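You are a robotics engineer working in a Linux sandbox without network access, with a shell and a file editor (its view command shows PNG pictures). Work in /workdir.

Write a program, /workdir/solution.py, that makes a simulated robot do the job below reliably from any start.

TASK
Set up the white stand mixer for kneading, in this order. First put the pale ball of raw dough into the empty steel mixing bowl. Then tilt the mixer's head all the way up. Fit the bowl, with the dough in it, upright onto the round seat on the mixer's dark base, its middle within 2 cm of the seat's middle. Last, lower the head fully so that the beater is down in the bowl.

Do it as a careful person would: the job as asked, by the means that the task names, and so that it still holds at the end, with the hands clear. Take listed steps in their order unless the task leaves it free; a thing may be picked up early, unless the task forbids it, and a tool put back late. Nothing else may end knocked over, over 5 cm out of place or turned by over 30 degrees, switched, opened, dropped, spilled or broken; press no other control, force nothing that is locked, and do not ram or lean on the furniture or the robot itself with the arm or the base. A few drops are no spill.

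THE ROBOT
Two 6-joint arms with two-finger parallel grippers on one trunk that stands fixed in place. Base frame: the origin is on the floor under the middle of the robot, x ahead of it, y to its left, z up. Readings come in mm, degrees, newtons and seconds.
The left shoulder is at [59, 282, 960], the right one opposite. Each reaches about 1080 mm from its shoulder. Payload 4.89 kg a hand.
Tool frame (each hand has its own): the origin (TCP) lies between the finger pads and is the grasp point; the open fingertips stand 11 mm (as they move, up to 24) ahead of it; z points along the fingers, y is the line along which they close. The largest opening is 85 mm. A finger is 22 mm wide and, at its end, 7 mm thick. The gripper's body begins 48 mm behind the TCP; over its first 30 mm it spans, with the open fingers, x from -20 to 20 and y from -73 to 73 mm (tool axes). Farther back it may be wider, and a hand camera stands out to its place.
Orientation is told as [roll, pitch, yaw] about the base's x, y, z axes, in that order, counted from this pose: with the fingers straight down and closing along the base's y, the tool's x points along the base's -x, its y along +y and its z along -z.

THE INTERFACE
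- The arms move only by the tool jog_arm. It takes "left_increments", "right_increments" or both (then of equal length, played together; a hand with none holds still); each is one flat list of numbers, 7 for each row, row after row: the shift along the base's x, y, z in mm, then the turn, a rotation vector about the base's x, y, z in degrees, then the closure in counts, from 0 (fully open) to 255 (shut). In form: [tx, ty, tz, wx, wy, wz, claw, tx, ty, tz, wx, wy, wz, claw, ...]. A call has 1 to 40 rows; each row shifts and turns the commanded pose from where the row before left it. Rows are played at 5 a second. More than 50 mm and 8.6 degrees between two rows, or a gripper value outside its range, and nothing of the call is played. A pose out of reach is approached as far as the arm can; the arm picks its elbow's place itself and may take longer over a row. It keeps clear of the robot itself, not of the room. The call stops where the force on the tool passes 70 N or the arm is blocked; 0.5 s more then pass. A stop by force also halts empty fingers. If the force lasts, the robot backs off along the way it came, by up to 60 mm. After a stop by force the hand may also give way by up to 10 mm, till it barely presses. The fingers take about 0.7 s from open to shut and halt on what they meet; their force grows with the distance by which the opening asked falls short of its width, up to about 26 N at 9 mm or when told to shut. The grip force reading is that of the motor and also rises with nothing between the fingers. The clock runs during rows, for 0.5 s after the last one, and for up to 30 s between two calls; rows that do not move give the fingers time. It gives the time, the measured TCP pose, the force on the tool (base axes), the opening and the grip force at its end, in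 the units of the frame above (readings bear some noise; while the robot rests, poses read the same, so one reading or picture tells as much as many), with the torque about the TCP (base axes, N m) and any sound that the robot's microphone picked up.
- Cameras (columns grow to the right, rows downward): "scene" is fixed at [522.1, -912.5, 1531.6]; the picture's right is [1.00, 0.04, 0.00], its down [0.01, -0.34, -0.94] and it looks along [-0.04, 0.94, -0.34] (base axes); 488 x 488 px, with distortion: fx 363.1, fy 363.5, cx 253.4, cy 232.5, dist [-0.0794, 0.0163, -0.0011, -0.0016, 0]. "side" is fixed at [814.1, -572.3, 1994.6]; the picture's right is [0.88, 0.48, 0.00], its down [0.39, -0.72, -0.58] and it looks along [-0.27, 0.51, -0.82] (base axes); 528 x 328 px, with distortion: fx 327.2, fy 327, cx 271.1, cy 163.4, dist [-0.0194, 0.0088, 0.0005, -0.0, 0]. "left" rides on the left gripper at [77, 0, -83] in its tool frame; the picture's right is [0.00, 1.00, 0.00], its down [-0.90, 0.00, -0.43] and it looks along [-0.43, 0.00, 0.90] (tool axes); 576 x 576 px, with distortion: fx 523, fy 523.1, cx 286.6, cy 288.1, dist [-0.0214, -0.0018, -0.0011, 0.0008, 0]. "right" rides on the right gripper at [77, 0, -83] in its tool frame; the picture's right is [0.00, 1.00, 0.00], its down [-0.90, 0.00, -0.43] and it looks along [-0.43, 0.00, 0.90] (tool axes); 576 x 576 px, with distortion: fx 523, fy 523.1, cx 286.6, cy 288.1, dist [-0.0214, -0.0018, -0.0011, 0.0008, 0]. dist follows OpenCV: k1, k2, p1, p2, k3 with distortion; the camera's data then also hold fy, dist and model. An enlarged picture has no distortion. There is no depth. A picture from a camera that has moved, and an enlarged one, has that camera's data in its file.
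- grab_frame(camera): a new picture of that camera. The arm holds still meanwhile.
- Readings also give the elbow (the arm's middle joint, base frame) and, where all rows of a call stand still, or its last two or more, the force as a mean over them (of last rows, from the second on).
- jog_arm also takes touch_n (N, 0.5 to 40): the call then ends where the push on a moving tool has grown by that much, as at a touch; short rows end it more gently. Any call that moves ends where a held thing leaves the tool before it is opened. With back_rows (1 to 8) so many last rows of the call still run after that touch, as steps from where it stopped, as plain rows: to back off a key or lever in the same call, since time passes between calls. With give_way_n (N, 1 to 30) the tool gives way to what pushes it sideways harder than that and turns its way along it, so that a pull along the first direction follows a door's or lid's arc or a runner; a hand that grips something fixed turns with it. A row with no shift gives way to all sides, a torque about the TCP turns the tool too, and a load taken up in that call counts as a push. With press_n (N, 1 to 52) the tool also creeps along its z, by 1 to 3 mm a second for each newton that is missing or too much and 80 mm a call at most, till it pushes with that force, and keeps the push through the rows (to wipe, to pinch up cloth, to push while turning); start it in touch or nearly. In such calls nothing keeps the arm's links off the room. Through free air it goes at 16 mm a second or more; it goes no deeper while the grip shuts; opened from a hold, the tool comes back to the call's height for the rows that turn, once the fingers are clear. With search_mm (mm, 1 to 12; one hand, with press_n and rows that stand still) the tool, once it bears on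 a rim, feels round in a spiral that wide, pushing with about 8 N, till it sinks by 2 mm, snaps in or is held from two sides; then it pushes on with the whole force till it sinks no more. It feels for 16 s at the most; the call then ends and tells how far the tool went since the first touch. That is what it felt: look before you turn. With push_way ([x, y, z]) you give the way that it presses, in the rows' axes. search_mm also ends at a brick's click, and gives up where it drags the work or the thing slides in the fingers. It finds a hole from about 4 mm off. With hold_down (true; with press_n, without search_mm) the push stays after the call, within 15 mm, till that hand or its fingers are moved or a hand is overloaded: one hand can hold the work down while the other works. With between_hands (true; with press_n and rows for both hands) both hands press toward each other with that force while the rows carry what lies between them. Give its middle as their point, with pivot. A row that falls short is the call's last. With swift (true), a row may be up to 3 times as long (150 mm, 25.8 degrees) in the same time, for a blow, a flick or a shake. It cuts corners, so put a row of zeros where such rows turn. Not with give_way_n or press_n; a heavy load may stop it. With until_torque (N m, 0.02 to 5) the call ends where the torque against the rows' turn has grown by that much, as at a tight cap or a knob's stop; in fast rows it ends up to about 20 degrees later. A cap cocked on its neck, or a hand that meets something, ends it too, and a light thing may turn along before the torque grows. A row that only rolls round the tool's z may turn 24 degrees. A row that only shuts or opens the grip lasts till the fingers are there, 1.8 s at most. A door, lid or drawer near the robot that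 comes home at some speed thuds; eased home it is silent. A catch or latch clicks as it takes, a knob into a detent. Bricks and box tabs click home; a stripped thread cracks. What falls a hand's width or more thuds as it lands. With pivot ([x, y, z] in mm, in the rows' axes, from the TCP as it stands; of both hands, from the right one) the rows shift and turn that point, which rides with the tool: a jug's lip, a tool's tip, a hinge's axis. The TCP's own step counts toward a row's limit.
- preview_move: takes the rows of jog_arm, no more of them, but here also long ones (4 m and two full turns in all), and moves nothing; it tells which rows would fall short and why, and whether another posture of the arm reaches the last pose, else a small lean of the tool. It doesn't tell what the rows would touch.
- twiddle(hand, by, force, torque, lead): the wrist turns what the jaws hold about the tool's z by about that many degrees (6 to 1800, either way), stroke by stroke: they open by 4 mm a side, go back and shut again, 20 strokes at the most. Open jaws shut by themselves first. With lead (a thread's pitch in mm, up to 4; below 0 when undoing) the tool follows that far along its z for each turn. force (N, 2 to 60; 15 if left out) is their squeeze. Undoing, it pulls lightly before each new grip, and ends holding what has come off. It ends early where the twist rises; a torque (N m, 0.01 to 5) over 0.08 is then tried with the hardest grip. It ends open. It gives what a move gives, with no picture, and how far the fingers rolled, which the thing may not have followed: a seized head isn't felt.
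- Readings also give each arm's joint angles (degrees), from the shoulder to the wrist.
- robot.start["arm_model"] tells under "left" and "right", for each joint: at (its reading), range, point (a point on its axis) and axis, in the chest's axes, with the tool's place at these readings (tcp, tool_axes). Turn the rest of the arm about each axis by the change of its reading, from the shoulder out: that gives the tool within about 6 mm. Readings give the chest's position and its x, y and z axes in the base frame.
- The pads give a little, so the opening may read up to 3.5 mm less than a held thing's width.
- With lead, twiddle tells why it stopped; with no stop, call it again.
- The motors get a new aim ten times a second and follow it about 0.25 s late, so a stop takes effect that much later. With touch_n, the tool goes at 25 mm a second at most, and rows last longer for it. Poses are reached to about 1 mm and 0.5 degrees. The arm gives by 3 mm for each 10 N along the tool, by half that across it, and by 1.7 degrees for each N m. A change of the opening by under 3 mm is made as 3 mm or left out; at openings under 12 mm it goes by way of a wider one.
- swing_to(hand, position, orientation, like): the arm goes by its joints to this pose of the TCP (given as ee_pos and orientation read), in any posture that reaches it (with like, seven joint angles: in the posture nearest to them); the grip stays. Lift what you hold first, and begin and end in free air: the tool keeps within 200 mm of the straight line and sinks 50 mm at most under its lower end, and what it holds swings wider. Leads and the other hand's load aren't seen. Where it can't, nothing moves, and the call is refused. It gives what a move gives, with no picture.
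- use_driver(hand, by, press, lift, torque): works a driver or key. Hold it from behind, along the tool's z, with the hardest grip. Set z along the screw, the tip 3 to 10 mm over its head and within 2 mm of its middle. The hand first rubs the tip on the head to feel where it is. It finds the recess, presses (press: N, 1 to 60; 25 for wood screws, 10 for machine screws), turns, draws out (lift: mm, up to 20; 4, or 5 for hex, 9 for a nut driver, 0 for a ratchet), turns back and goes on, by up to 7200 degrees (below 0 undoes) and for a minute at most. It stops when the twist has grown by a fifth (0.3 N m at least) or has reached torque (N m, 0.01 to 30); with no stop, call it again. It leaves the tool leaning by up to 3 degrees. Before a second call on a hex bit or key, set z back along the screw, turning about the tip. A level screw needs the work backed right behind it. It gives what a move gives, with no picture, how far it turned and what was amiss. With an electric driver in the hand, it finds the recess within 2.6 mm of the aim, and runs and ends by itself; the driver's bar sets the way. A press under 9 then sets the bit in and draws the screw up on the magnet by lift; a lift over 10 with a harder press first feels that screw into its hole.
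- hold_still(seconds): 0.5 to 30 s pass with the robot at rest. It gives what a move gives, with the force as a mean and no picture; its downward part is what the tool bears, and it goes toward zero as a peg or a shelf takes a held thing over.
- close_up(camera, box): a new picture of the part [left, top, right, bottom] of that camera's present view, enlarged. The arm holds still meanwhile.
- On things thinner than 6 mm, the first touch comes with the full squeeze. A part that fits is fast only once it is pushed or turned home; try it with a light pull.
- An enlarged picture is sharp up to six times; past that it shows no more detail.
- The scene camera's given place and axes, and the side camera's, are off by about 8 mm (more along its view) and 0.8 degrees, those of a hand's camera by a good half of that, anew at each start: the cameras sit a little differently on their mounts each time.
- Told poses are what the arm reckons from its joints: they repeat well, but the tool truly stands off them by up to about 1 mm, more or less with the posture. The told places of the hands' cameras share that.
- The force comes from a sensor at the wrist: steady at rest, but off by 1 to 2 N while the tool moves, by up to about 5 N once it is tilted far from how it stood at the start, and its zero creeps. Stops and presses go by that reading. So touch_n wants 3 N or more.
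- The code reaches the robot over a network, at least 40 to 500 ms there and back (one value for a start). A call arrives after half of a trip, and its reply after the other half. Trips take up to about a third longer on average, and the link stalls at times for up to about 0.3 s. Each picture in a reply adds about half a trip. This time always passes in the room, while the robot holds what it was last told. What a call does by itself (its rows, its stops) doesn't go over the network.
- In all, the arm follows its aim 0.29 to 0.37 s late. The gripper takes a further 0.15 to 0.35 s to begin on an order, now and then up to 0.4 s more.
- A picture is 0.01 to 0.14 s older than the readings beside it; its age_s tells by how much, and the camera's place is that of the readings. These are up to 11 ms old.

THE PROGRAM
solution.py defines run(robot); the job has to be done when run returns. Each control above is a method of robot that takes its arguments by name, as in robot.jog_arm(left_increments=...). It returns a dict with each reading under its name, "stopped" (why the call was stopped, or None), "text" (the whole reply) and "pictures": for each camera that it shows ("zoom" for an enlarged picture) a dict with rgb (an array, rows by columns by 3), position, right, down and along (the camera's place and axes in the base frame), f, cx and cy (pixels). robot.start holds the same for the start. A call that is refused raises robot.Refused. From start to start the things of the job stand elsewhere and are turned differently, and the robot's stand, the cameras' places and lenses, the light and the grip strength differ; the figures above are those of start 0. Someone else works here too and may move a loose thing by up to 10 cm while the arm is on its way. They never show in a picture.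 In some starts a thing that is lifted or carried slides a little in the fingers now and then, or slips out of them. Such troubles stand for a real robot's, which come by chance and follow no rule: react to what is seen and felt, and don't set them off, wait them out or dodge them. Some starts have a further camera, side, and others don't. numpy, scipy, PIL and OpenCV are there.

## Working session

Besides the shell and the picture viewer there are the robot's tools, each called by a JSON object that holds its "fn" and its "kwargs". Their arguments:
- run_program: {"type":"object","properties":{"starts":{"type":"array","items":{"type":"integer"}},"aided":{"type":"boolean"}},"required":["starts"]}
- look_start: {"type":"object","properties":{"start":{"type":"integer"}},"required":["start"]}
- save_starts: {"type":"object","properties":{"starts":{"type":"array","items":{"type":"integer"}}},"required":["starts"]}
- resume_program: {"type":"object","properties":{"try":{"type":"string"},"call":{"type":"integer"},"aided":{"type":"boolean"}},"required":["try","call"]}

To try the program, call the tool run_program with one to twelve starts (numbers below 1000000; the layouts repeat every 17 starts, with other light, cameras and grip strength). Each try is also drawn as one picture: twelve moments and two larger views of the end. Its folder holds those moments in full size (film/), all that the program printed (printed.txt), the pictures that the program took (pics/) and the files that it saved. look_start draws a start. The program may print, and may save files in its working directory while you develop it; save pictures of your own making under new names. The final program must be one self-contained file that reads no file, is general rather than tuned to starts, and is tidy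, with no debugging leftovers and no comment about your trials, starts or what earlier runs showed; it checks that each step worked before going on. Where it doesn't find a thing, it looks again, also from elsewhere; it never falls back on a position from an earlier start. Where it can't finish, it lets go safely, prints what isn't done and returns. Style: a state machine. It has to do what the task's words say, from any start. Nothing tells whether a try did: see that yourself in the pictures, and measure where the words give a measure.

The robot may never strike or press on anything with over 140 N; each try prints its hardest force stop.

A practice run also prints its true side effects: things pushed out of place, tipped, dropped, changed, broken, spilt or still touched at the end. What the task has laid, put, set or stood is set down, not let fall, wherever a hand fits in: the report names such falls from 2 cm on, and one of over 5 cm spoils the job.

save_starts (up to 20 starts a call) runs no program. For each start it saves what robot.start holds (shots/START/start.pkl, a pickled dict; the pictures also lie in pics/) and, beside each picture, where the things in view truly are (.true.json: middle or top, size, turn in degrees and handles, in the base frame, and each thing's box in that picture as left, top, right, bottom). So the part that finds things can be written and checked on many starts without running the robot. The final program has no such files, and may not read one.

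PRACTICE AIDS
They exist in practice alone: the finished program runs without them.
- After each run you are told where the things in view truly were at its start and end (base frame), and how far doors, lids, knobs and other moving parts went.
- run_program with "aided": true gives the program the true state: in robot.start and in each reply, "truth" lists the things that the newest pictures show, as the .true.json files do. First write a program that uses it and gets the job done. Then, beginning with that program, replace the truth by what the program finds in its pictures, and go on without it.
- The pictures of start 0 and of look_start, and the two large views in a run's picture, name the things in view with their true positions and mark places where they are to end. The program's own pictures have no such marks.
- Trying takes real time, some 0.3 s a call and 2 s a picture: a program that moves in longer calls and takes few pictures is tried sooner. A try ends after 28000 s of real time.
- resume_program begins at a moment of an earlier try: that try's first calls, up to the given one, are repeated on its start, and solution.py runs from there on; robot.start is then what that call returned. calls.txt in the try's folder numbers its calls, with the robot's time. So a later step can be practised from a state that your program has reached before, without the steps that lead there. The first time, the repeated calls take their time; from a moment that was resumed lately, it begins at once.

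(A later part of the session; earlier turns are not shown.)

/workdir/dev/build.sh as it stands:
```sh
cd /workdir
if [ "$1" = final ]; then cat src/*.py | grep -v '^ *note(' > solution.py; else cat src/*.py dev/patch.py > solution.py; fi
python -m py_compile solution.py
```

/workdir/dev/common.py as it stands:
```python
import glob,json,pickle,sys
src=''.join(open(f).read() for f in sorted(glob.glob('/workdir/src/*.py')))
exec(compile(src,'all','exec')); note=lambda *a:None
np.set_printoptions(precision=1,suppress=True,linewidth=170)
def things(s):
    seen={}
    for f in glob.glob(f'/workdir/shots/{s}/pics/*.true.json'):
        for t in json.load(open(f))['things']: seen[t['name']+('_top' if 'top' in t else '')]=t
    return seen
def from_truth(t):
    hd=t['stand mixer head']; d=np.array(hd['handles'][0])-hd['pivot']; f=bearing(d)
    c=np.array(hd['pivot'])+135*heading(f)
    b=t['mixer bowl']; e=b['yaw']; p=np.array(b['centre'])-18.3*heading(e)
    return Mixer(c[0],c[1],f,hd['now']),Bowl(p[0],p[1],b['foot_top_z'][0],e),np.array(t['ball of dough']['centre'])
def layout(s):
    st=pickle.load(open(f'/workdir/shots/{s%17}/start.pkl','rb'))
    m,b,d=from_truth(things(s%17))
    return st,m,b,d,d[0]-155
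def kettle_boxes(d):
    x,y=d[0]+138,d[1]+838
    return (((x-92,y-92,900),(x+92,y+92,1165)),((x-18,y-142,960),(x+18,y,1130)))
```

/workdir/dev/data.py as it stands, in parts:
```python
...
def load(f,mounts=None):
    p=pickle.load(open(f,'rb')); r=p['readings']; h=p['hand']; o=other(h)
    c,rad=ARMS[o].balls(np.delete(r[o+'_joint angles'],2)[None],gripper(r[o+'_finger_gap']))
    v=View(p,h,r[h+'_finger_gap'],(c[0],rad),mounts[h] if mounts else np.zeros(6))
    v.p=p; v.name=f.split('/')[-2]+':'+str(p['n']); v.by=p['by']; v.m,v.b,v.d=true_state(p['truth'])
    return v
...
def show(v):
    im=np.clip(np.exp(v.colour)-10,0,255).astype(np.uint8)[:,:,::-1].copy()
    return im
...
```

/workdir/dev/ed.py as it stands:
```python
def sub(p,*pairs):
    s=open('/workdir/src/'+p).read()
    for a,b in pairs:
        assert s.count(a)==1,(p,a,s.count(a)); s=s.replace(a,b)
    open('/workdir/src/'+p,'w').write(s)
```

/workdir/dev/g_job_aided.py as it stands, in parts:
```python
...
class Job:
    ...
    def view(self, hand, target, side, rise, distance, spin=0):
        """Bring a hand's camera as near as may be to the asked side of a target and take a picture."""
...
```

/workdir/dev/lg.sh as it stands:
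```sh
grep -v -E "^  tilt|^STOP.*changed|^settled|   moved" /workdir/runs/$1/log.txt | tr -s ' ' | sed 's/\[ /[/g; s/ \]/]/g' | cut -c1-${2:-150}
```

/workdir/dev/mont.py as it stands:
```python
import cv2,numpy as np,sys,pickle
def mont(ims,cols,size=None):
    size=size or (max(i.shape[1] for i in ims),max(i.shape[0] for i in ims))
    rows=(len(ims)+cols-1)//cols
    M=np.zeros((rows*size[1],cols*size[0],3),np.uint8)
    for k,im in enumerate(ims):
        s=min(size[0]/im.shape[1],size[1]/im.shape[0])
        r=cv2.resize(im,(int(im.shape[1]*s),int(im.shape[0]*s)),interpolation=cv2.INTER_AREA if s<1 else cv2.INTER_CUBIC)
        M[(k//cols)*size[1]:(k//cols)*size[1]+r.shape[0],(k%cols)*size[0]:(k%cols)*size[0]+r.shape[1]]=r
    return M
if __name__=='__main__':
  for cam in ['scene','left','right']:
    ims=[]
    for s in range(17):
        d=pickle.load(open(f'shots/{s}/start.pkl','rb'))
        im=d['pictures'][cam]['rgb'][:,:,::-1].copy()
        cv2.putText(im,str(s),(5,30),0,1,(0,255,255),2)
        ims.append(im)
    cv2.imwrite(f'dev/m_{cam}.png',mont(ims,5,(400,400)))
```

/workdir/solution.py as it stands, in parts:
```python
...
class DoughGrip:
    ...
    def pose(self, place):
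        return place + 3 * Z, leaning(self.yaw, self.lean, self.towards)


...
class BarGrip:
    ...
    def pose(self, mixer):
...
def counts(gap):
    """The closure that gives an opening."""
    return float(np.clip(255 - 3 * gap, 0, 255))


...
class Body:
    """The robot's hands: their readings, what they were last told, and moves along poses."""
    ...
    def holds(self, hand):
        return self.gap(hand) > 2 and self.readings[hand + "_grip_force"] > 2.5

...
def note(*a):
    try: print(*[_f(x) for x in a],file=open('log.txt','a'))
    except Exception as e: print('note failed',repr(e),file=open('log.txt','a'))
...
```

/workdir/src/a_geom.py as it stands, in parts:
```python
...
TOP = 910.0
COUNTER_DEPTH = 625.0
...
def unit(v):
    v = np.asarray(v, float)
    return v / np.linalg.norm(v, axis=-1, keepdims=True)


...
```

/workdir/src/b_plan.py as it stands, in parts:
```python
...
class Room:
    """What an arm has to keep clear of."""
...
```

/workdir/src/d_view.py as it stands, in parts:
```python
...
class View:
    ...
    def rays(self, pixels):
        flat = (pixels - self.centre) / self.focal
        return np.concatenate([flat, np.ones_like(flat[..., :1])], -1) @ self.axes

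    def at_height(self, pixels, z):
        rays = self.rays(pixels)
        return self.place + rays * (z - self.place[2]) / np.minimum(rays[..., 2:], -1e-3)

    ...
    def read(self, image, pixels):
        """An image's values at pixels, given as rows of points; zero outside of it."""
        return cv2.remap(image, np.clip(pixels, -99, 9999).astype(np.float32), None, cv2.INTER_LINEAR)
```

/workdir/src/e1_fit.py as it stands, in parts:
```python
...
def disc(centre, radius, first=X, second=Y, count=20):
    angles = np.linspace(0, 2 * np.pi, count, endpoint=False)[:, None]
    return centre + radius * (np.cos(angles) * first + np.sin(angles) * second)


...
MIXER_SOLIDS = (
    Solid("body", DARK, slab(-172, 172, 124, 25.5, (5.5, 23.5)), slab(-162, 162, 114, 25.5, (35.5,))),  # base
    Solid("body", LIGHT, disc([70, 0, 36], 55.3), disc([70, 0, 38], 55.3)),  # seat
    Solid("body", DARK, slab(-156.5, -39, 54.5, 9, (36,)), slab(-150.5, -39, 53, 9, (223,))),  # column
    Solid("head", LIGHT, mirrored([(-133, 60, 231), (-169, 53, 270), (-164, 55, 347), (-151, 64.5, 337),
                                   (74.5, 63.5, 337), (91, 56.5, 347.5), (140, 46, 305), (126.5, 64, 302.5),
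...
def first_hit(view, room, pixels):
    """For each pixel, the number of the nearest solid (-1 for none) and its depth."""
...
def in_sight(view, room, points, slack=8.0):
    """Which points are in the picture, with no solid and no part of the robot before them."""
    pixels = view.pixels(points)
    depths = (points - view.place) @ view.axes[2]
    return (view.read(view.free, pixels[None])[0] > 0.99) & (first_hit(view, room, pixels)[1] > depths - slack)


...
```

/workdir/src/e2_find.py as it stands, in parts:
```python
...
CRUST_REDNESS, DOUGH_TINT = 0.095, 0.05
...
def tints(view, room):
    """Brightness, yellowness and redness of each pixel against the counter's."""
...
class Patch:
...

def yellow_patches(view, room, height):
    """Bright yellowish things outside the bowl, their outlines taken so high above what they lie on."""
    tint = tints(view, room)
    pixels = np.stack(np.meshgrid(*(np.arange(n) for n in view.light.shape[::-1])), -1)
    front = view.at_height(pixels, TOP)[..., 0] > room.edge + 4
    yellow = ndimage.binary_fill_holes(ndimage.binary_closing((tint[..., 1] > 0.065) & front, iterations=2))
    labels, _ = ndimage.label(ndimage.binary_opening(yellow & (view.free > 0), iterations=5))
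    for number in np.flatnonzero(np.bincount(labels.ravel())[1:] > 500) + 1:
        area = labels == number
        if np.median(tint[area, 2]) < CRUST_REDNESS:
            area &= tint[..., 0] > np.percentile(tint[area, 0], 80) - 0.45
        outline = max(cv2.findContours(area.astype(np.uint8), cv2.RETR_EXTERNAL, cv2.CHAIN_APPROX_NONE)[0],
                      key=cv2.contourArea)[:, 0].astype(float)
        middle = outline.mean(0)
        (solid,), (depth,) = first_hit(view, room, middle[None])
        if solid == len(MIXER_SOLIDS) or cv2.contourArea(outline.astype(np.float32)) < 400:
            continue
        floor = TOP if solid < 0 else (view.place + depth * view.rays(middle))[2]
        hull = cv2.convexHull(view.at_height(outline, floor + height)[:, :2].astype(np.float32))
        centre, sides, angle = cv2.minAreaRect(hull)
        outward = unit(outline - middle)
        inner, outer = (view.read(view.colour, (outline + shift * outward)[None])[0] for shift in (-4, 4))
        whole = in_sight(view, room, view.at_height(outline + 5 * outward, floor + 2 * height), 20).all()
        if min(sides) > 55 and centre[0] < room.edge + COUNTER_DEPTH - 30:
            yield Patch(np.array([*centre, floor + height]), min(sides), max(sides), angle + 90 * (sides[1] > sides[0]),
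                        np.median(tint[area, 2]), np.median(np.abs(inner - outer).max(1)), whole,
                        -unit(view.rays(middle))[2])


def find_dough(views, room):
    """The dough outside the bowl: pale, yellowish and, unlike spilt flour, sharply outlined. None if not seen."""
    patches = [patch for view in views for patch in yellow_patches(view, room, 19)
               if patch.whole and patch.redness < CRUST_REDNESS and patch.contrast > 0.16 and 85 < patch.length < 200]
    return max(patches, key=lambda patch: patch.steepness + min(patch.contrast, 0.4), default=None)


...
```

View /tmp/m.png

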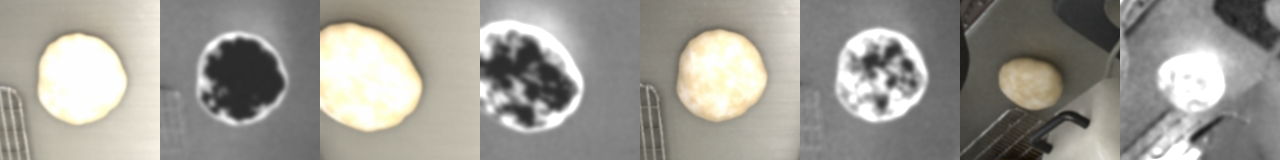

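```bash
cd /workdir && export OMP_NUM_THREADS=1; python - <<'E'
p='src/e2_find.py'; s=open(p).read()
a=s.index('def yellow_patches'); b=s.index('def find_dough')
s=s[:a]+'''def yellow_areas(view, room, tint):
    """Connected areas that are faintly yellow, strongly yellow, or yellow and in part overexposed."""
    pixels = np.stack(np.meshgrid(*(np.arange(n) for n in view.light.shape[::-1])), -1)
    over_counter = view.at_height(pixels, TOP)[..., 0] > room.edge + 4
    overexposed = view.colour[..., :2].min(2) > math.log(245)
    for mask in (tint[..., 1] > 0.065, tint[..., 1] > 0.12, (tint[..., 1] > 0.065) | overexposed):
        filled = ndimage.binary_fill_holes(ndimage.binary_closing(mask & over_counter, iterations=2))
        labels, _ = ndimage.label(ndimage.binary_opening(filled & (view.free > 0), iterations=5))
        for number in np.flatnonzero(np.bincount(labels.ravel())[1:] > 500) + 1:
            yield labels == number


def yellow_patches(view, room, height):
    """Bright things with a yellowish border outside the bowl, their outlines taken so high above their floor."""
    tint = tints(view, room)
    for area in yellow_areas(view, room, tint):
        if np.median(tint[area, 2]) < CRUST_REDNESS:
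            area &= tint[..., 0] > np.percentile(tint[area, 0], 80) - 0.45
        outline = max(cv2.findContours(area.astype(np.uint8), cv2.RETR_EXTERNAL, cv2.CHAIN_APPROX_NONE)[0],
                      key=cv2.contourArea)[:, 0].astype(float)
        middle = outline.mean(0)
        (solid,), (depth,) = first_hit(view, room, middle[None])
        if solid == len(MIXER_SOLIDS) or cv2.contourArea(outline.astype(np.float32)) < 400:
            continue
        floor = TOP if solid < 0 else (view.place + depth * view.rays(middle))[2]
        hull = cv2.convexHull(view.at_height(outline, floor + height)[:, :2].astype(np.float32))
        centre, sides, angle = cv2.minAreaRect(hull)
        border = outline + np.arange(-5.0, 6)[:, None, None] * unit(outline - middle)
        inner, outer = view.read(view.colour, border[[1, -2]])
        yellowness = np.median(view.read(tint, border[:7])[..., 1].max(0))
        if yellowness > 0.04 and min(sides) > 55 and centre[0] < room.edge + COUNTER_DEPTH - 30:
            yield Patch(np.array([*centre, floor + height]), min(sides), max(sides), angle + 90 * (sides[1] > sides[0]),
                        redness=np.median(tint[area, 2]), contrast=np.percentile(np.abs(inner - outer).max(1), 35),
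                        whole=in_sight(view, room, view.at_height(border[-1], floor + 2 * height), 20).all(),
                        steepness=-unit(view.rays(middle))[2])


'''+s[b:]
open(p,'w').write(s)
E
cat > dev/t11.py <<'E'
"dough detection per view: errors, misses, false candidates"
exec(open('/workdir/dev/data.py').read())
D=[];O=[];M=[];n=0
for r in sys.argv[1:]:
    fs=sorted(glob.glob(f'/workdir/runs/{r}/v*.pkl'))[:14]; edge=None
    for f in fs:
        if pickle.load(open(f,'rb'))['by'][-1] not in('survey','pick_dough','follow_dough') : continue
        v=load(f); edge=edge or v.d[0]-155
        room=Room(edge,v.m,v.b); ps=[p for p in yellow_patches(v,room,19) if p.whole and 85<p.length<200]
        row=lambda p:(v.name[4:],v.by[-1][:4],*np.round(p.place-v.d)[:2],round(p.width),round(p.length),round(float(p.redness),2),round(float(p.contrast),2))
        O+=[row(p) for p in ps if np.linalg.norm(p.place-v.d)>40 and p.redness<CRUST_REDNESS+.03]
        p=find_dough([v],room)
        if p and np.linalg.norm(p.place-v.d)<40: D.append(row(p))
        elif v.d[2]<940 and in_sight(v,room,disc(v.d,80),20).all(): M.append(v.name[4:])
f=lambda r:' '.join(str(x) for x in r)
print(len(D),'found; missed',*M); print('lowest contrast',*map(f,sorted(D,key=lambda r:r[7])[:3]),'worst',*map(f,sorted(D,key=lambda r:-np.hypot(*r[2:4]))[:4]),'others',*map(f,sorted(O,key=lambda r:-r[7])[:8]),sep='\n')
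E
R=$(ls runs | grep -E '^0(0[789]|1[023])_'); (python dev/t11.py $(echo "$R" | head -19) > /tmp/a.txt 2>&1 & python dev/t11.py $(echo "$R" | tail -n +20) > /tmp/b.txt 2>&1; wait); cat /tmp/a.txt /tmp/b.txt
```

```text
42 found; missed
lowest contrast
start8:2 surv -0.0 1.0 85 126 0.07 0.17
start18:5 surv -7.0 -13.0 114 121 0.06 0.19
start73:5 pick -5.0 -1.0 110 116 0.06 0.2
worst
start128:3 surv -15.0 5.0 110 119 0.06 0.55
start18:5 surv -7.0 -13.0 114 121 0.06 0.19
start165:2 surv -6.0 13.0 99 124 0.07 0.21
start18:3 surv -9.0 -11.0 116 121 0.06 0.54
others
start109:2 surv 10.0 43.0 56 126 0.07 0.3
40 found; missed start67:8
lowest contrast
start46:4 surv -9.0 7.0 97 124 0.07 0.19
start51:5 foll -3.0 -2.0 102 109 0.06 0.2
start54:5 foll -5.0 6.0 107 110 0.07 0.2
worst
start60:3 surv -18.0 -4.0 115 120 0.06 0.54
start42:2 surv 1.0 15.0 112 130 0.06 0.75
start58:4 surv -11.0 -7.0 112 134 0.05 0.68
start60:5 foll -7.0 -10.0 113 121 0.06 0.21
others
```

```bash
cd /workdir && sed -i 's/        if patch.whole and patch.redness < CRUST_REDNESS and patch.contrast > 0.16 and 85 < patch.length < 200\]/        if patch.whole and patch.redness < CRUST_REDNESS and patch.contrast > 0.15\n               and patch.width > 70 and patch.length < 200]/' src/e2_find.py && grep -A3 "^def find_dough" src/e2_find.py | tail -2; sed -i 's/patch.contrast > 0.15$/patch.contrast > 0.15/' src/e2_find.py; tail -22 src/e2_find.py | head -9; sh dev/lg.sh 013_start67 130 | grep -E -A12 "STATE put_dough" | grep -E "dough|Grip" | tail -16
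```

```text
    patches = [patch for view in views for patch in yellow_patches(view, room, 19)
               if patch.whole and patch.redness < CRUST_REDNESS and patch.contrast > 0.15
                        redness=np.median(tint[area, 2]), contrast=np.percentile(np.abs(inner - outer).max(1), 35),
                        whole=in_sight(view, room, view.at_height(border[-1], floor + 2 * height), 20).all(),
                        steepness=-unit(view.rays(middle))[2])


def find_dough(views, room):
    """The dough outside the bowl: pale, yellowish and, unlike spilt flour, sharply outlined. None if not seen."""
    patches = [patch for view in views for patch in yellow_patches(view, room, 19)
               if patch.whole and patch.redness < CRUST_REDNESS and patch.contrast > 0.15
RimGrip(hand='left', flip=1, around=120, lean=0) [627.5 212.6 910. 0.]
STATE put_dough 620.6
DoughGrip(hand='right', yaw=150, lean=0, towards=0)
follow dough dough [-2. 1.1 0.] 108x115 c0.17 r0.05 True [4.7 28.8 0.]
STATE put_dough 637.1
DoughGrip(hand='right', yaw=135, lean=0, towards=0)
follow dough dough [-3.9 -28.1 0.] 55x127 c0.22 r0.05 True [-1.9 -29.2 0.]
STATE put_dough 647.4
DoughGrip(hand='right', yaw=150, lean=0, towards=0)
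follow dough dough [-2.4 1.3 0.] 108x115 c0.17 r0.05 True [1.5 29.4 0.]
STATE put_dough 655.4
DoughGrip(hand='right', yaw=135, lean=0, towards=0)
follow dough dough [-2.8 1.3 0.] 110x112 c0.20 r0.05 True [-0.4 -0. 0.]
dough weight 3.9 17.9 9.0 [0.01, -0.14, -0.02]
dough down [629. 209.5 974.7] [-1.2 -0.6 1.7]
BarGrip(hand='right', flip=1, skew=0, pitch_down=10, pitch_up=-15)
```

```bash
cd /workdir && export OMP_NUM_THREADS=1; python - <<'E'
exec(open('dev/ed.py').read())
sub('e2_find.py',
('border = outline + np.arange(-5.0, 6)[:, None, None] * unit(outline - middle)',
 'border = outline + np.arange(-5, 6)[:, None, None] * max(1, len(outline) / 400) * unit(outline - middle)'),
('key=lambda patch: patch.steepness + min(patch.contrast, 0.4), default=None)','default=None,\n               key=lambda patch: patch.steepness + min(patch.contrast, 0.3) + min(patch.width, 108) / 60)'))
E
cat > /tmp/t.py <<'E'
exec(open('/workdir/dev/data.py').read())
ims=[]
for f in sorted(glob.glob('/workdir/runs/013_start*/v*.pkl')):
    if pickle.load(open(f,'rb'))['by'][-1]!='follow_dough': continue
    v=load(f); room=Room(525,v.m,v.b); p=find_dough([v],room)
    print(v.name[4:],p and (p.place-v.d)[:2],'|',*['%.0fx%.0f c%.2f %s;'%(p.width,p.length,p.contrast,'' if p.whole else 'cut') for p in yellow_patches(v,room,19)])
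    if '67' in v.name: ims.append(show(v))
cv2.imwrite('/tmp/m.png',mont(ims,4,(240,240)))
E
python /tmp/t.py
```

```text
start51:5 [-3.  -2.1] | 102x109 c0.29 ; 100x109 c0.20 ; 88x202 c0.15 cut;
start54:5 [-5.5  5.8] | 107x110 c0.31 ; 100x107 c0.15 ; 96x243 c0.13 ;
start56:5 [-5.4  5.5] | 111x114 c0.36 ; 109x112 c0.28 ; 111x114 c0.36 ;
start57:5 [-6.  -1.9] | 105x108 c0.34 ; 103x106 c0.27 ;
start58:5 [-0.9 -3.4] | 109x114 c0.42 ; 107x114 c0.23 ; 109x114 c0.42 ;
start60:5 [ -7.1 -10.5] | 113x121 c0.31 ; 109x124 c0.22 ; 91x188 c0.10 cut;
start62:5 [-3.   3.4] | 118x119 c0.34 ; 101x118 c0.17 ; 118x119 c0.34 ;
start64:5 [-3.7  0.5] | 111x114 c0.47 ; 111x114 c0.42 ; 111x114 c0.47 ;
start66:5 [0.2 3.5] | 108x109 c0.26 ; 96x103 c0.15 ; 92x177 c0.09 cut;
start67:115 [-3.2  1.9] | 109x116 c0.17 ; 91x113 c0.16 ;
start67:116 [ 4.5 -7.4] | 90x114 c0.18 ; 78x112 c0.17 ;
start67:117 None | 56x128 c0.14 ;
start67:118 [-3.7  2. ] | 109x116 c0.17 ; 92x112 c0.16 ;
start67:119 [-2.8  1.2] | 109x116 c0.19 ; 102x109 c0.13 ;
```

View /tmp/m.png

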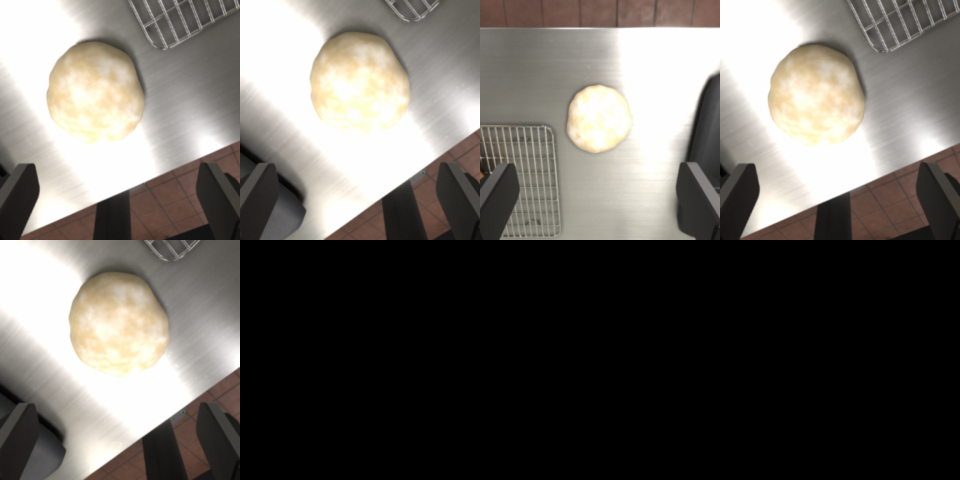

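```bash
cd /workdir && export OMP_NUM_THREADS=1; python - <<'E'
exec(open('dev/ed.py').read())
sub('e2_find.py',
('''    for mask in (tint[..., 1] > 0.065, tint[..., 1] > 0.12, (tint[..., 1] > 0.065) | overexposed):
''','''    faint, strong = tint[..., 1] > 0.065, tint[..., 1] > 0.12
    bridged = cv2.morphologyEx(faint.astype(np.uint8), cv2.MORPH_CLOSE, np.ones((31, 31), np.uint8)) > 0
    for mask in (faint, strong, faint | overexposed, faint | overexposed & bridged):
'''))
E
python /tmp/t.py | grep 67:; python dev/t11.py 013_start67 013_start60 010_start21 010_start18 012_start46
cat > dev/fault.py <<'E'

_play=Body.play; _F={'left':list(FAULTS)}
def _faulty(s,hand,poses,**o):
    names=[f.name for f in traceback.extract_stack()]
    for k,(where,share) in enumerate(_F['left']):
        if where in names and 'move' in names and len(poses)>14 and s.holds(hand):
            del _F['left'][k]; n=max(1,int(len(poses)*share)); stop=_play(s,hand,poses[:n],**o)
            c=s.closure[hand]; s.closure[hand]=counts(60); _play(s,hand,[s.aim[hand]]); s.closure[hand]=c; _play(s,hand,[s.aim[hand]])
            note('STOP INJECTED',where,s.pose(hand)[0]); return 'the held thing left the tool'
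    return _play(s,hand,poses,**o)
Body.play=_faulty
E
sh dev/build.sh; cat >> solution.py <<'E'
FAULTS=[('bring_dough',0.45),('carry_bowl',0.72)]
E
cat dev/fault.py >> solution.py; python -m py_compile solution.py
```

```text
start67:115 [-3.2  1.9] | 109x116 c0.17 ; 91x113 c0.16 ; 109x116 c0.18 ;
start67:116 [-1.2 -1.4] | 90x114 c0.18 ; 78x112 c0.17 ; 103x116 c0.17 ;
start67:117 [-0.   0.1] | 56x128 c0.14 ; 110x127 c0.23 ;
start67:118 [-3.6  2.1] | 109x116 c0.17 ; 92x112 c0.16 ; 109x116 c0.19 ;
start67:119 [-2.8  1.2] | 109x116 c0.19 ; 102x109 c0.13 ; 111x113 c0.19 ;
12 found; missed start67:8
lowest contrast
start46:4 surv -9.0 7.0 97 124 0.07 0.19
start18:5 foll 5.0 1.0 114 120 0.06 0.27
start60:5 foll -7.0 -10.0 113 121 0.06 0.31
worst
start60:3 surv -18.0 -4.0 115 120 0.06 0.54
start18:3 surv -9.0 -11.0 116 122 0.06 0.54
start60:5 foll -7.0 -10.0 113 121 0.06 0.31
start46:4 surv -9.0 7.0 97 124 0.07 0.19
others
```

{"fn": "run_program", "kwargs": {"starts": [68,70,74,79], "aided": true}}

```text
start 68: the program ran to its end; ended at 639 s after 375 calls; force stops 0; side effects: dough on the floor; picture: runs/014_start68/film.png
truly, at the start (base frame, mm): ball of dough middle [680.0, -350.0, 929.0]; mixer bowl top [616.0, 219.0, 916.0], turned 0.0 degrees; stand mixer head middle [715.0, -105.0, 1196.0], turned to -0.0 degrees (shut 0.0, open 50.0); mixer bowl middle [634.0, 219.0, 985.0], turned 0.0 degrees; stand mixer middle [704.0, -106.0, 1022.0], turned -88.0 degrees; stand mixer beater middle [634.0, -109.0, 1041.0], turned to 0.0 degrees (shut 0.0, open 180.0); stand mixer speed dial middle [792.0, -175.0, 1198.0], turned to 0.0 degrees (shut 0.0, open 120.0); kettle switch middle [721.0, 433.0, 948.0], turned to 0.0 degrees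 (shut 0.0, open 14.0); kettle lid middle [819.0, 485.0, 1125.0], turned to -0.0 degrees (shut 0.0, open 82.0); kettle middle [818.0, 457.0, 1024.0], turned -90.0 degrees
truly, at the end (base frame, mm): ball of dough middle [309.0, -265.0, 29.0]; mixer bowl top [616.0, 219.0, 916.0], turned 0.0 degrees; stand mixer head middle [715.0, -105.0, 1196.0], turned to -0.0 degrees (shut 0.0, open 50.0); mixer bowl middle [634.0, 219.0, 985.0], turned 0.0 degrees; stand mixer middle [704.0, -106.0, 1022.0], turned -88.0 degrees; stand mixer beater middle [634.0, -109.0, 1041.0], turned to 0.0 degrees (shut 0.0, open 180.0); kettle lid middle [819.0, 485.0, 1125.0], turned to -0.0 degrees (shut 0.0, open 82.0); stand mixer speed dial middle [792.0, -175.0, 1198.0], turned to 0.0 degrees (shut 0.0, open 120.0); kettle switch middle [721.0, 433.0, 948.0], turned to 0.0 degrees (shut 0.0, open 14.0); kettle middle [818.0, 457.0, 1024.0], turned -90.0 degrees
truly, parts that move: stand mixer head turns from 0 (shut) to 50 (open) degrees: -0 at the start, -0 to -0 on the way, -0 at the end; stand mixer beater turns from 0 (shut) to 180 (open) degrees: 0 at the start, 0 to 0 on the way, 0 at the end; stand mixer speed dial turns from 0 (shut) to 120 (open) degrees: 0 at the start, 0 to 0 on the way, 0 at the end; kettle switch turns from 0 (shut) to 14 (open) degrees: 0 at the start, 0 to 0 on the way, 0 at the end; kettle lid turns from 0 (shut) to 82 (open) degrees: -0 at the start, -0 to -0 on the way, -0 at the end
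put_dough: the right hand stopped on its way: the held thing left the tool
survey: the dough is not seen
survey: the dough is not seen
survey: the dough is not seen
survey: the dough is not seen
survey: the dough is not seen
survey: the dough is not seen
survey: the dough is not seen
Not done: put_dough, raise_head, seat_bowl, lower_head

start 70: the program ran to its end; ended at 600 s after 358 calls; force stops 0; side effects: mixer bowl tipped; picture: runs/014_start70/film.png
truly, at the start (base frame, mm): ball of dough middle [680.0, -350.0, 929.0]; mixer bowl top [678.0, 161.0, 916.0], turned 0.0 degrees; stand mixer head middle [913.0, -212.0, 1196.0], turned to -0.0 degrees (shut 0.0, open 50.0); mixer bowl middle [696.0, 161.0, 985.0], turned 0.0 degrees; stand mixer middle [913.0, -201.0, 1022.0], turned -180.0 degrees; stand mixer speed dial middle [841.0, -287.0, 1198.0], turned to 0.0 degrees (shut 0.0, open 120.0); kettle switch middle [721.0, 433.0, 948.0], turned to 0.0 degrees (shut 0.0, open 14.0); kettle lid middle [819.0, 485.0, 1125.0], turned to -0.0 degrees (shut 0.0, open 82.0); kettle middle [818.0, 457.0, 1024.0], turned -90.0 degrees
truly, at the end (base frame, mm): ball of dough middle [766.0, 13.0, 962.0]; mixer bowl top [798.0, 20.0, 942.0], turned 122.0 degrees; stand mixer head middle [914.0, -297.0, 1272.0], turned to 50.0 degrees (shut 0.0, open 50.0); mixer bowl middle [745.0, 16.0, 989.0], turned 122.0 degrees; stand mixer middle [913.0, -201.0, 1022.0], turned -180.0 degrees; stand mixer speed dial middle [841.0, -347.0, 1216.0], turned to 0.0 degrees (shut 0.0, open 120.0); sourdough loaf middle [818.0, -631.0, 962.0]
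truly, parts that move: stand mixer head turns from 0 (shut) to 50 (open) degrees: -0 at the start, -0 to 50 on the way, 50 at the end; stand mixer speed dial turns from 0 (shut) to 120 (open) degrees: 0 at the start, 0 to 0 on the way, 0 at the end; kettle switch turns from 0 (shut) to 14 (open) degrees: 0 at the start, 0 to 0 on the way, 0 at the end; kettle lid turns from 0 (shut) to 82 (open) degrees: -0 at the start, -0 to -0 on the way, -0 at the end; stand mixer beater turns from 0 (shut) to 180 (open) degrees: 0 at the start, 0 to 0 on the way, 0 at the end; left oven counter cupboard door turns from 0 (shut) to 94 (open) degrees: 0 at the start, 0 to 0 on the way, 0 at the end; top oven counter drawer slides from 0 (shut) to 475 (open) mm: 0 at the start, 0 to 0 on the way, 0 at the end; second oven counter drawer slides from 0 (shut) to 475 (open) mm: 0 at the start, 0 to 0 on the way, 0 at the end
put_dough: the right hand stopped on its way: the held thing left the tool
seat_bowl: the right hand stopped on its way: the held thing left the tool
survey: the bowl is not seen
survey: the bowl is not seen
seat_bowl: the bowl is not seen
survey: the bowl is not seen
survey: the bowl is not seen
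seat_bowl: the bowl is not seen
Not done: seat_bowl, lower_head

start 74: the program ran to its end; ended at 728 s after 425 calls; force stops 0; side effects: mixer bowl tipped; picture: runs/014_start74/film.png
truly, at the start (base frame, mm): ball of dough middle [680.0, -350.0, 929.0]; mixer bowl top [642.0, 235.0, 916.0], turned 0.0 degrees; stand mixer head middle [901.0, -71.0, 1196.0], turned to -0.0 degrees (shut 0.0, open 50.0); mixer bowl middle [660.0, 235.0, 985.0], turned 0.0 degrees; stand mixer middle [891.0, -67.0, 1022.0], turned -111.0 degrees; kettle switch middle [721.0, 433.0, 948.0], turned to 0.0 degrees (shut 0.0, open 14.0); kettle lid middle [819.0, 485.0, 1125.0], turned to -0.0 degrees (shut 0.0, open 82.0); kettle middle [818.0, 457.0, 1024.0], turned -90.0 degrees; stand mixer beater middle [826.0, -42.0, 1041.0], turned to -0.0 degrees (shut 0.0, open 180.0)
truly, at the end (base frame, mm): ball of dough middle [660.0, 78.0, 956.0]; mixer bowl top [672.0, 113.0, 942.0], turned -144.0 degrees; stand mixer head middle [981.0, -102.0, 1272.0], turned to 50.0 degrees (shut 0.0, open 50.0); mixer bowl middle [647.0, 59.0, 981.0], turned -144.0 degrees; stand mixer middle [891.0, -67.0, 1022.0], turned -111.0 degrees; stand mixer beater middle [822.0, -40.0, 1234.0], turned to 0.0 degrees (shut 0.0, open 180.0); sourdough loaf middle [818.0, -631.0, 962.0]
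truly, parts that move: stand mixer head turns from 0 (shut) to 50 (open) degrees: -0 at the start, -0 to 50 on the way, 50 at the end; kettle switch turns from 0 (shut) to 14 (open) degrees: 0 at the start, 0 to 0 on the way, 0 at the end; kettle lid turns from 0 (shut) to 82 (open) degrees: -0 at the start, -0 to -0 on the way, -0 at the end; stand mixer beater turns from 0 (shut) to 180 (open) degrees: -0 at the start, -0 to -0 on the way, 0 at the end; stand mixer speed dial turns from 0 (shut) to 120 (open) degrees: 0 at the start, 0 to 0 on the way, 0 at the end; left oven counter cupboard door turns from 0 (shut) to 94 (open) degrees: 0 at the start, 0 to 0 on the way, 0 at the end; top oven counter drawer slides from 0 (shut) to 475 (open) mm: 0 at the start, 0 to 0 on the way, 0 at the end; second oven counter drawer slides from 0 (shut) to 475 (open) mm: 0 at the start, 0 to 0 on the way, 0 at the end
put_dough: the right hand stopped on its way: the held thing left the tool
seat_bowl: the right hand stopped on its way: the held thing left the tool
seat_bowl: the bowl is not seen
seat_bowl: the bowl is not seen
seat_bowl: the bowl is not seen
seat_bowl: the bowl is not seen
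seat_bowl: there is no way to bring the bowl to the seat
seat_bowl: the bowl is not seen
Not done: seat_bowl, lower_head

start 79: the program ran to its end; ended at 432 s after 158 calls; force stops 0; side effects: none; picture: runs/014_start79/film.png
truly, at the start (base frame, mm): ball of dough middle [680.0, -350.0, 929.0]; mixer bowl top [661.0, 234.0, 916.0], turned 0.0 degrees; stand mixer head middle [751.0, -57.0, 1196.0], turned to -0.0 degrees (shut 0.0, open 50.0); mixer bowl middle [679.0, 234.0, 985.0], turned 0.0 degrees; stand mixer middle [741.0, -60.0, 1022.0], turned -75.0 degrees; stand mixer beater middle [674.0, -79.0, 1041.0], turned to 0.0 degrees (shut 0.0, open 180.0); stand mixer speed dial middle [842.0, -108.0, 1198.0], turned to 0.0 degrees (shut 0.0, open 120.0); kettle lid middle [819.0, 485.0, 1125.0], turned to -0.0 degrees (shut 0.0, open 82.0); kettle switch middle [721.0, 433.0, 948.0], turned to 0.0 degrees (shut 0.0, open 14.0); kettle middle [818.0, 457.0, 1024.0], turned -90.0 degrees
truly, at the end (base frame, mm): ball of dough middle [600.0, -75.0, 966.0]; mixer bowl top [661.0, 234.0, 916.0], turned 0.0 degrees; stand mixer head middle [751.0, -57.0, 1196.0], turned to -0.0 degrees (shut 0.0, open 50.0); mixer bowl middle [679.0, 234.0, 985.0], turned 0.0 degrees; stand mixer middle [741.0, -60.0, 1022.0], turned -75.0 degrees; kettle lid middle [819.0, 485.0, 1125.0], turned to -0.0 degrees (shut 0.0, open 82.0); stand mixer beater middle [674.0, -79.0, 1041.0], turned to 0.0 degrees (shut 0.0, open 180.0); stand mixer speed dial middle [842.0, -108.0, 1198.0], turned to 0.0 degrees (shut 0.0, open 120.0); kettle switch middle [721.0, 433.0, 948.0], turned to 0.0 degrees (shut 0.0, open 14.0); kettle middle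 [818.0, 457.0, 1024.0], turned -90.0 degrees; kettle base middle [818.0, 488.0, 921.0], turned -90.0 degrees
truly, parts that move: stand mixer head turns from 0 (shut) to 50 (open) degrees: -0 at the start, -0 to -0 on the way, -0 at the end; stand mixer beater turns from 0 (shut) to 180 (open) degrees: 0 at the start, 0 to 0 on the way, 0 at the end; stand mixer speed dial turns from 0 (shut) to 120 (open) degrees: 0 at the start, 0 to 0 on the way, 0 at the end; kettle lid turns from 0 (shut) to 82 (open) degrees: -0 at the start, -0 to -0 on the way, -0 at the end; kettle switch turns from 0 (shut) to 14 (open) degrees: 0 at the start, 0 to 0 on the way, 0 at the end
put_dough: the right hand stopped on its way: the held thing left the tool
make_room: there is no way to bring the dough into the bowl
make_room: there is no way to bring the dough into the bowl
make_room: there is no way to bring the dough into the bowl
make_room: there is no way to bring the dough into the bowl
make_room: there is no way to bring the dough into the bowl
make_room: there is no way to bring the dough into the bowl
make_room: there is no way to bring the dough into the bowl
Not done: put_dough, raise_head, seat_bowl, lower_head
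```

```bash
cd /workdir; cat dev/build.sh; wc -l src/*.py dev/*.py; ls runs | tail -20
```

```text
cd /workdir
if [ "$1" = final ]; then cat src/*.py | grep -v '^ *note(' > solution.py; else cat src/*.py dev/patch.py > solution.py; fi
python -m py_compile solution.py
   144 src/a_geom.py
   162 src/b_plan.py
   355 src/c_ways.py
    69 src/d_view.py
   203 src/e1_fit.py
   247 src/e2_find.py
   162 src/f_body.py
   177 src/g_scene.py
   341 src/h_job.py
     8 dev/arc.py
    44 dev/cal.py
    21 dev/common.py
    23 dev/data.py
    22 dev/e1.py
    32 dev/e2.py
    43 dev/e3.py
    26 dev/e4.py
   160 dev/e_fit_cal.py
     5 dev/ed.py
    37 dev/fake.py
    11 dev/fault.py
   344 dev/g_job_aided.py
    25 dev/geo.py
    12 dev/lay.py
    83 dev/lib.py
    10 dev/m.py
    19 dev/mont.py
    32 dev/patch.py
    16 dev/sum.py
    18 dev/t1.py
    18 dev/t10.py
    16 dev/t11.py
    17 dev/t12.py
    13 dev/t2.py
     4 dev/t3.py
    10 dev/t4.py
    23 dev/t5.py
    11 dev/t6.py
    34 dev/t7.py
     9 dev/t8.py
    13 dev/t9.py
    30 dev/truth_eyes.py
    11 dev/vm.py
  3060 total
012_start36
012_start42
012_start44
012_start46
012_start48
012_start50
013_start51
013_start54
013_start56
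013_start57
013_start58
013_start60
013_start62
013_start64
013_start66
013_start67
014_start68
014_start70
014_start74
014_start79
```

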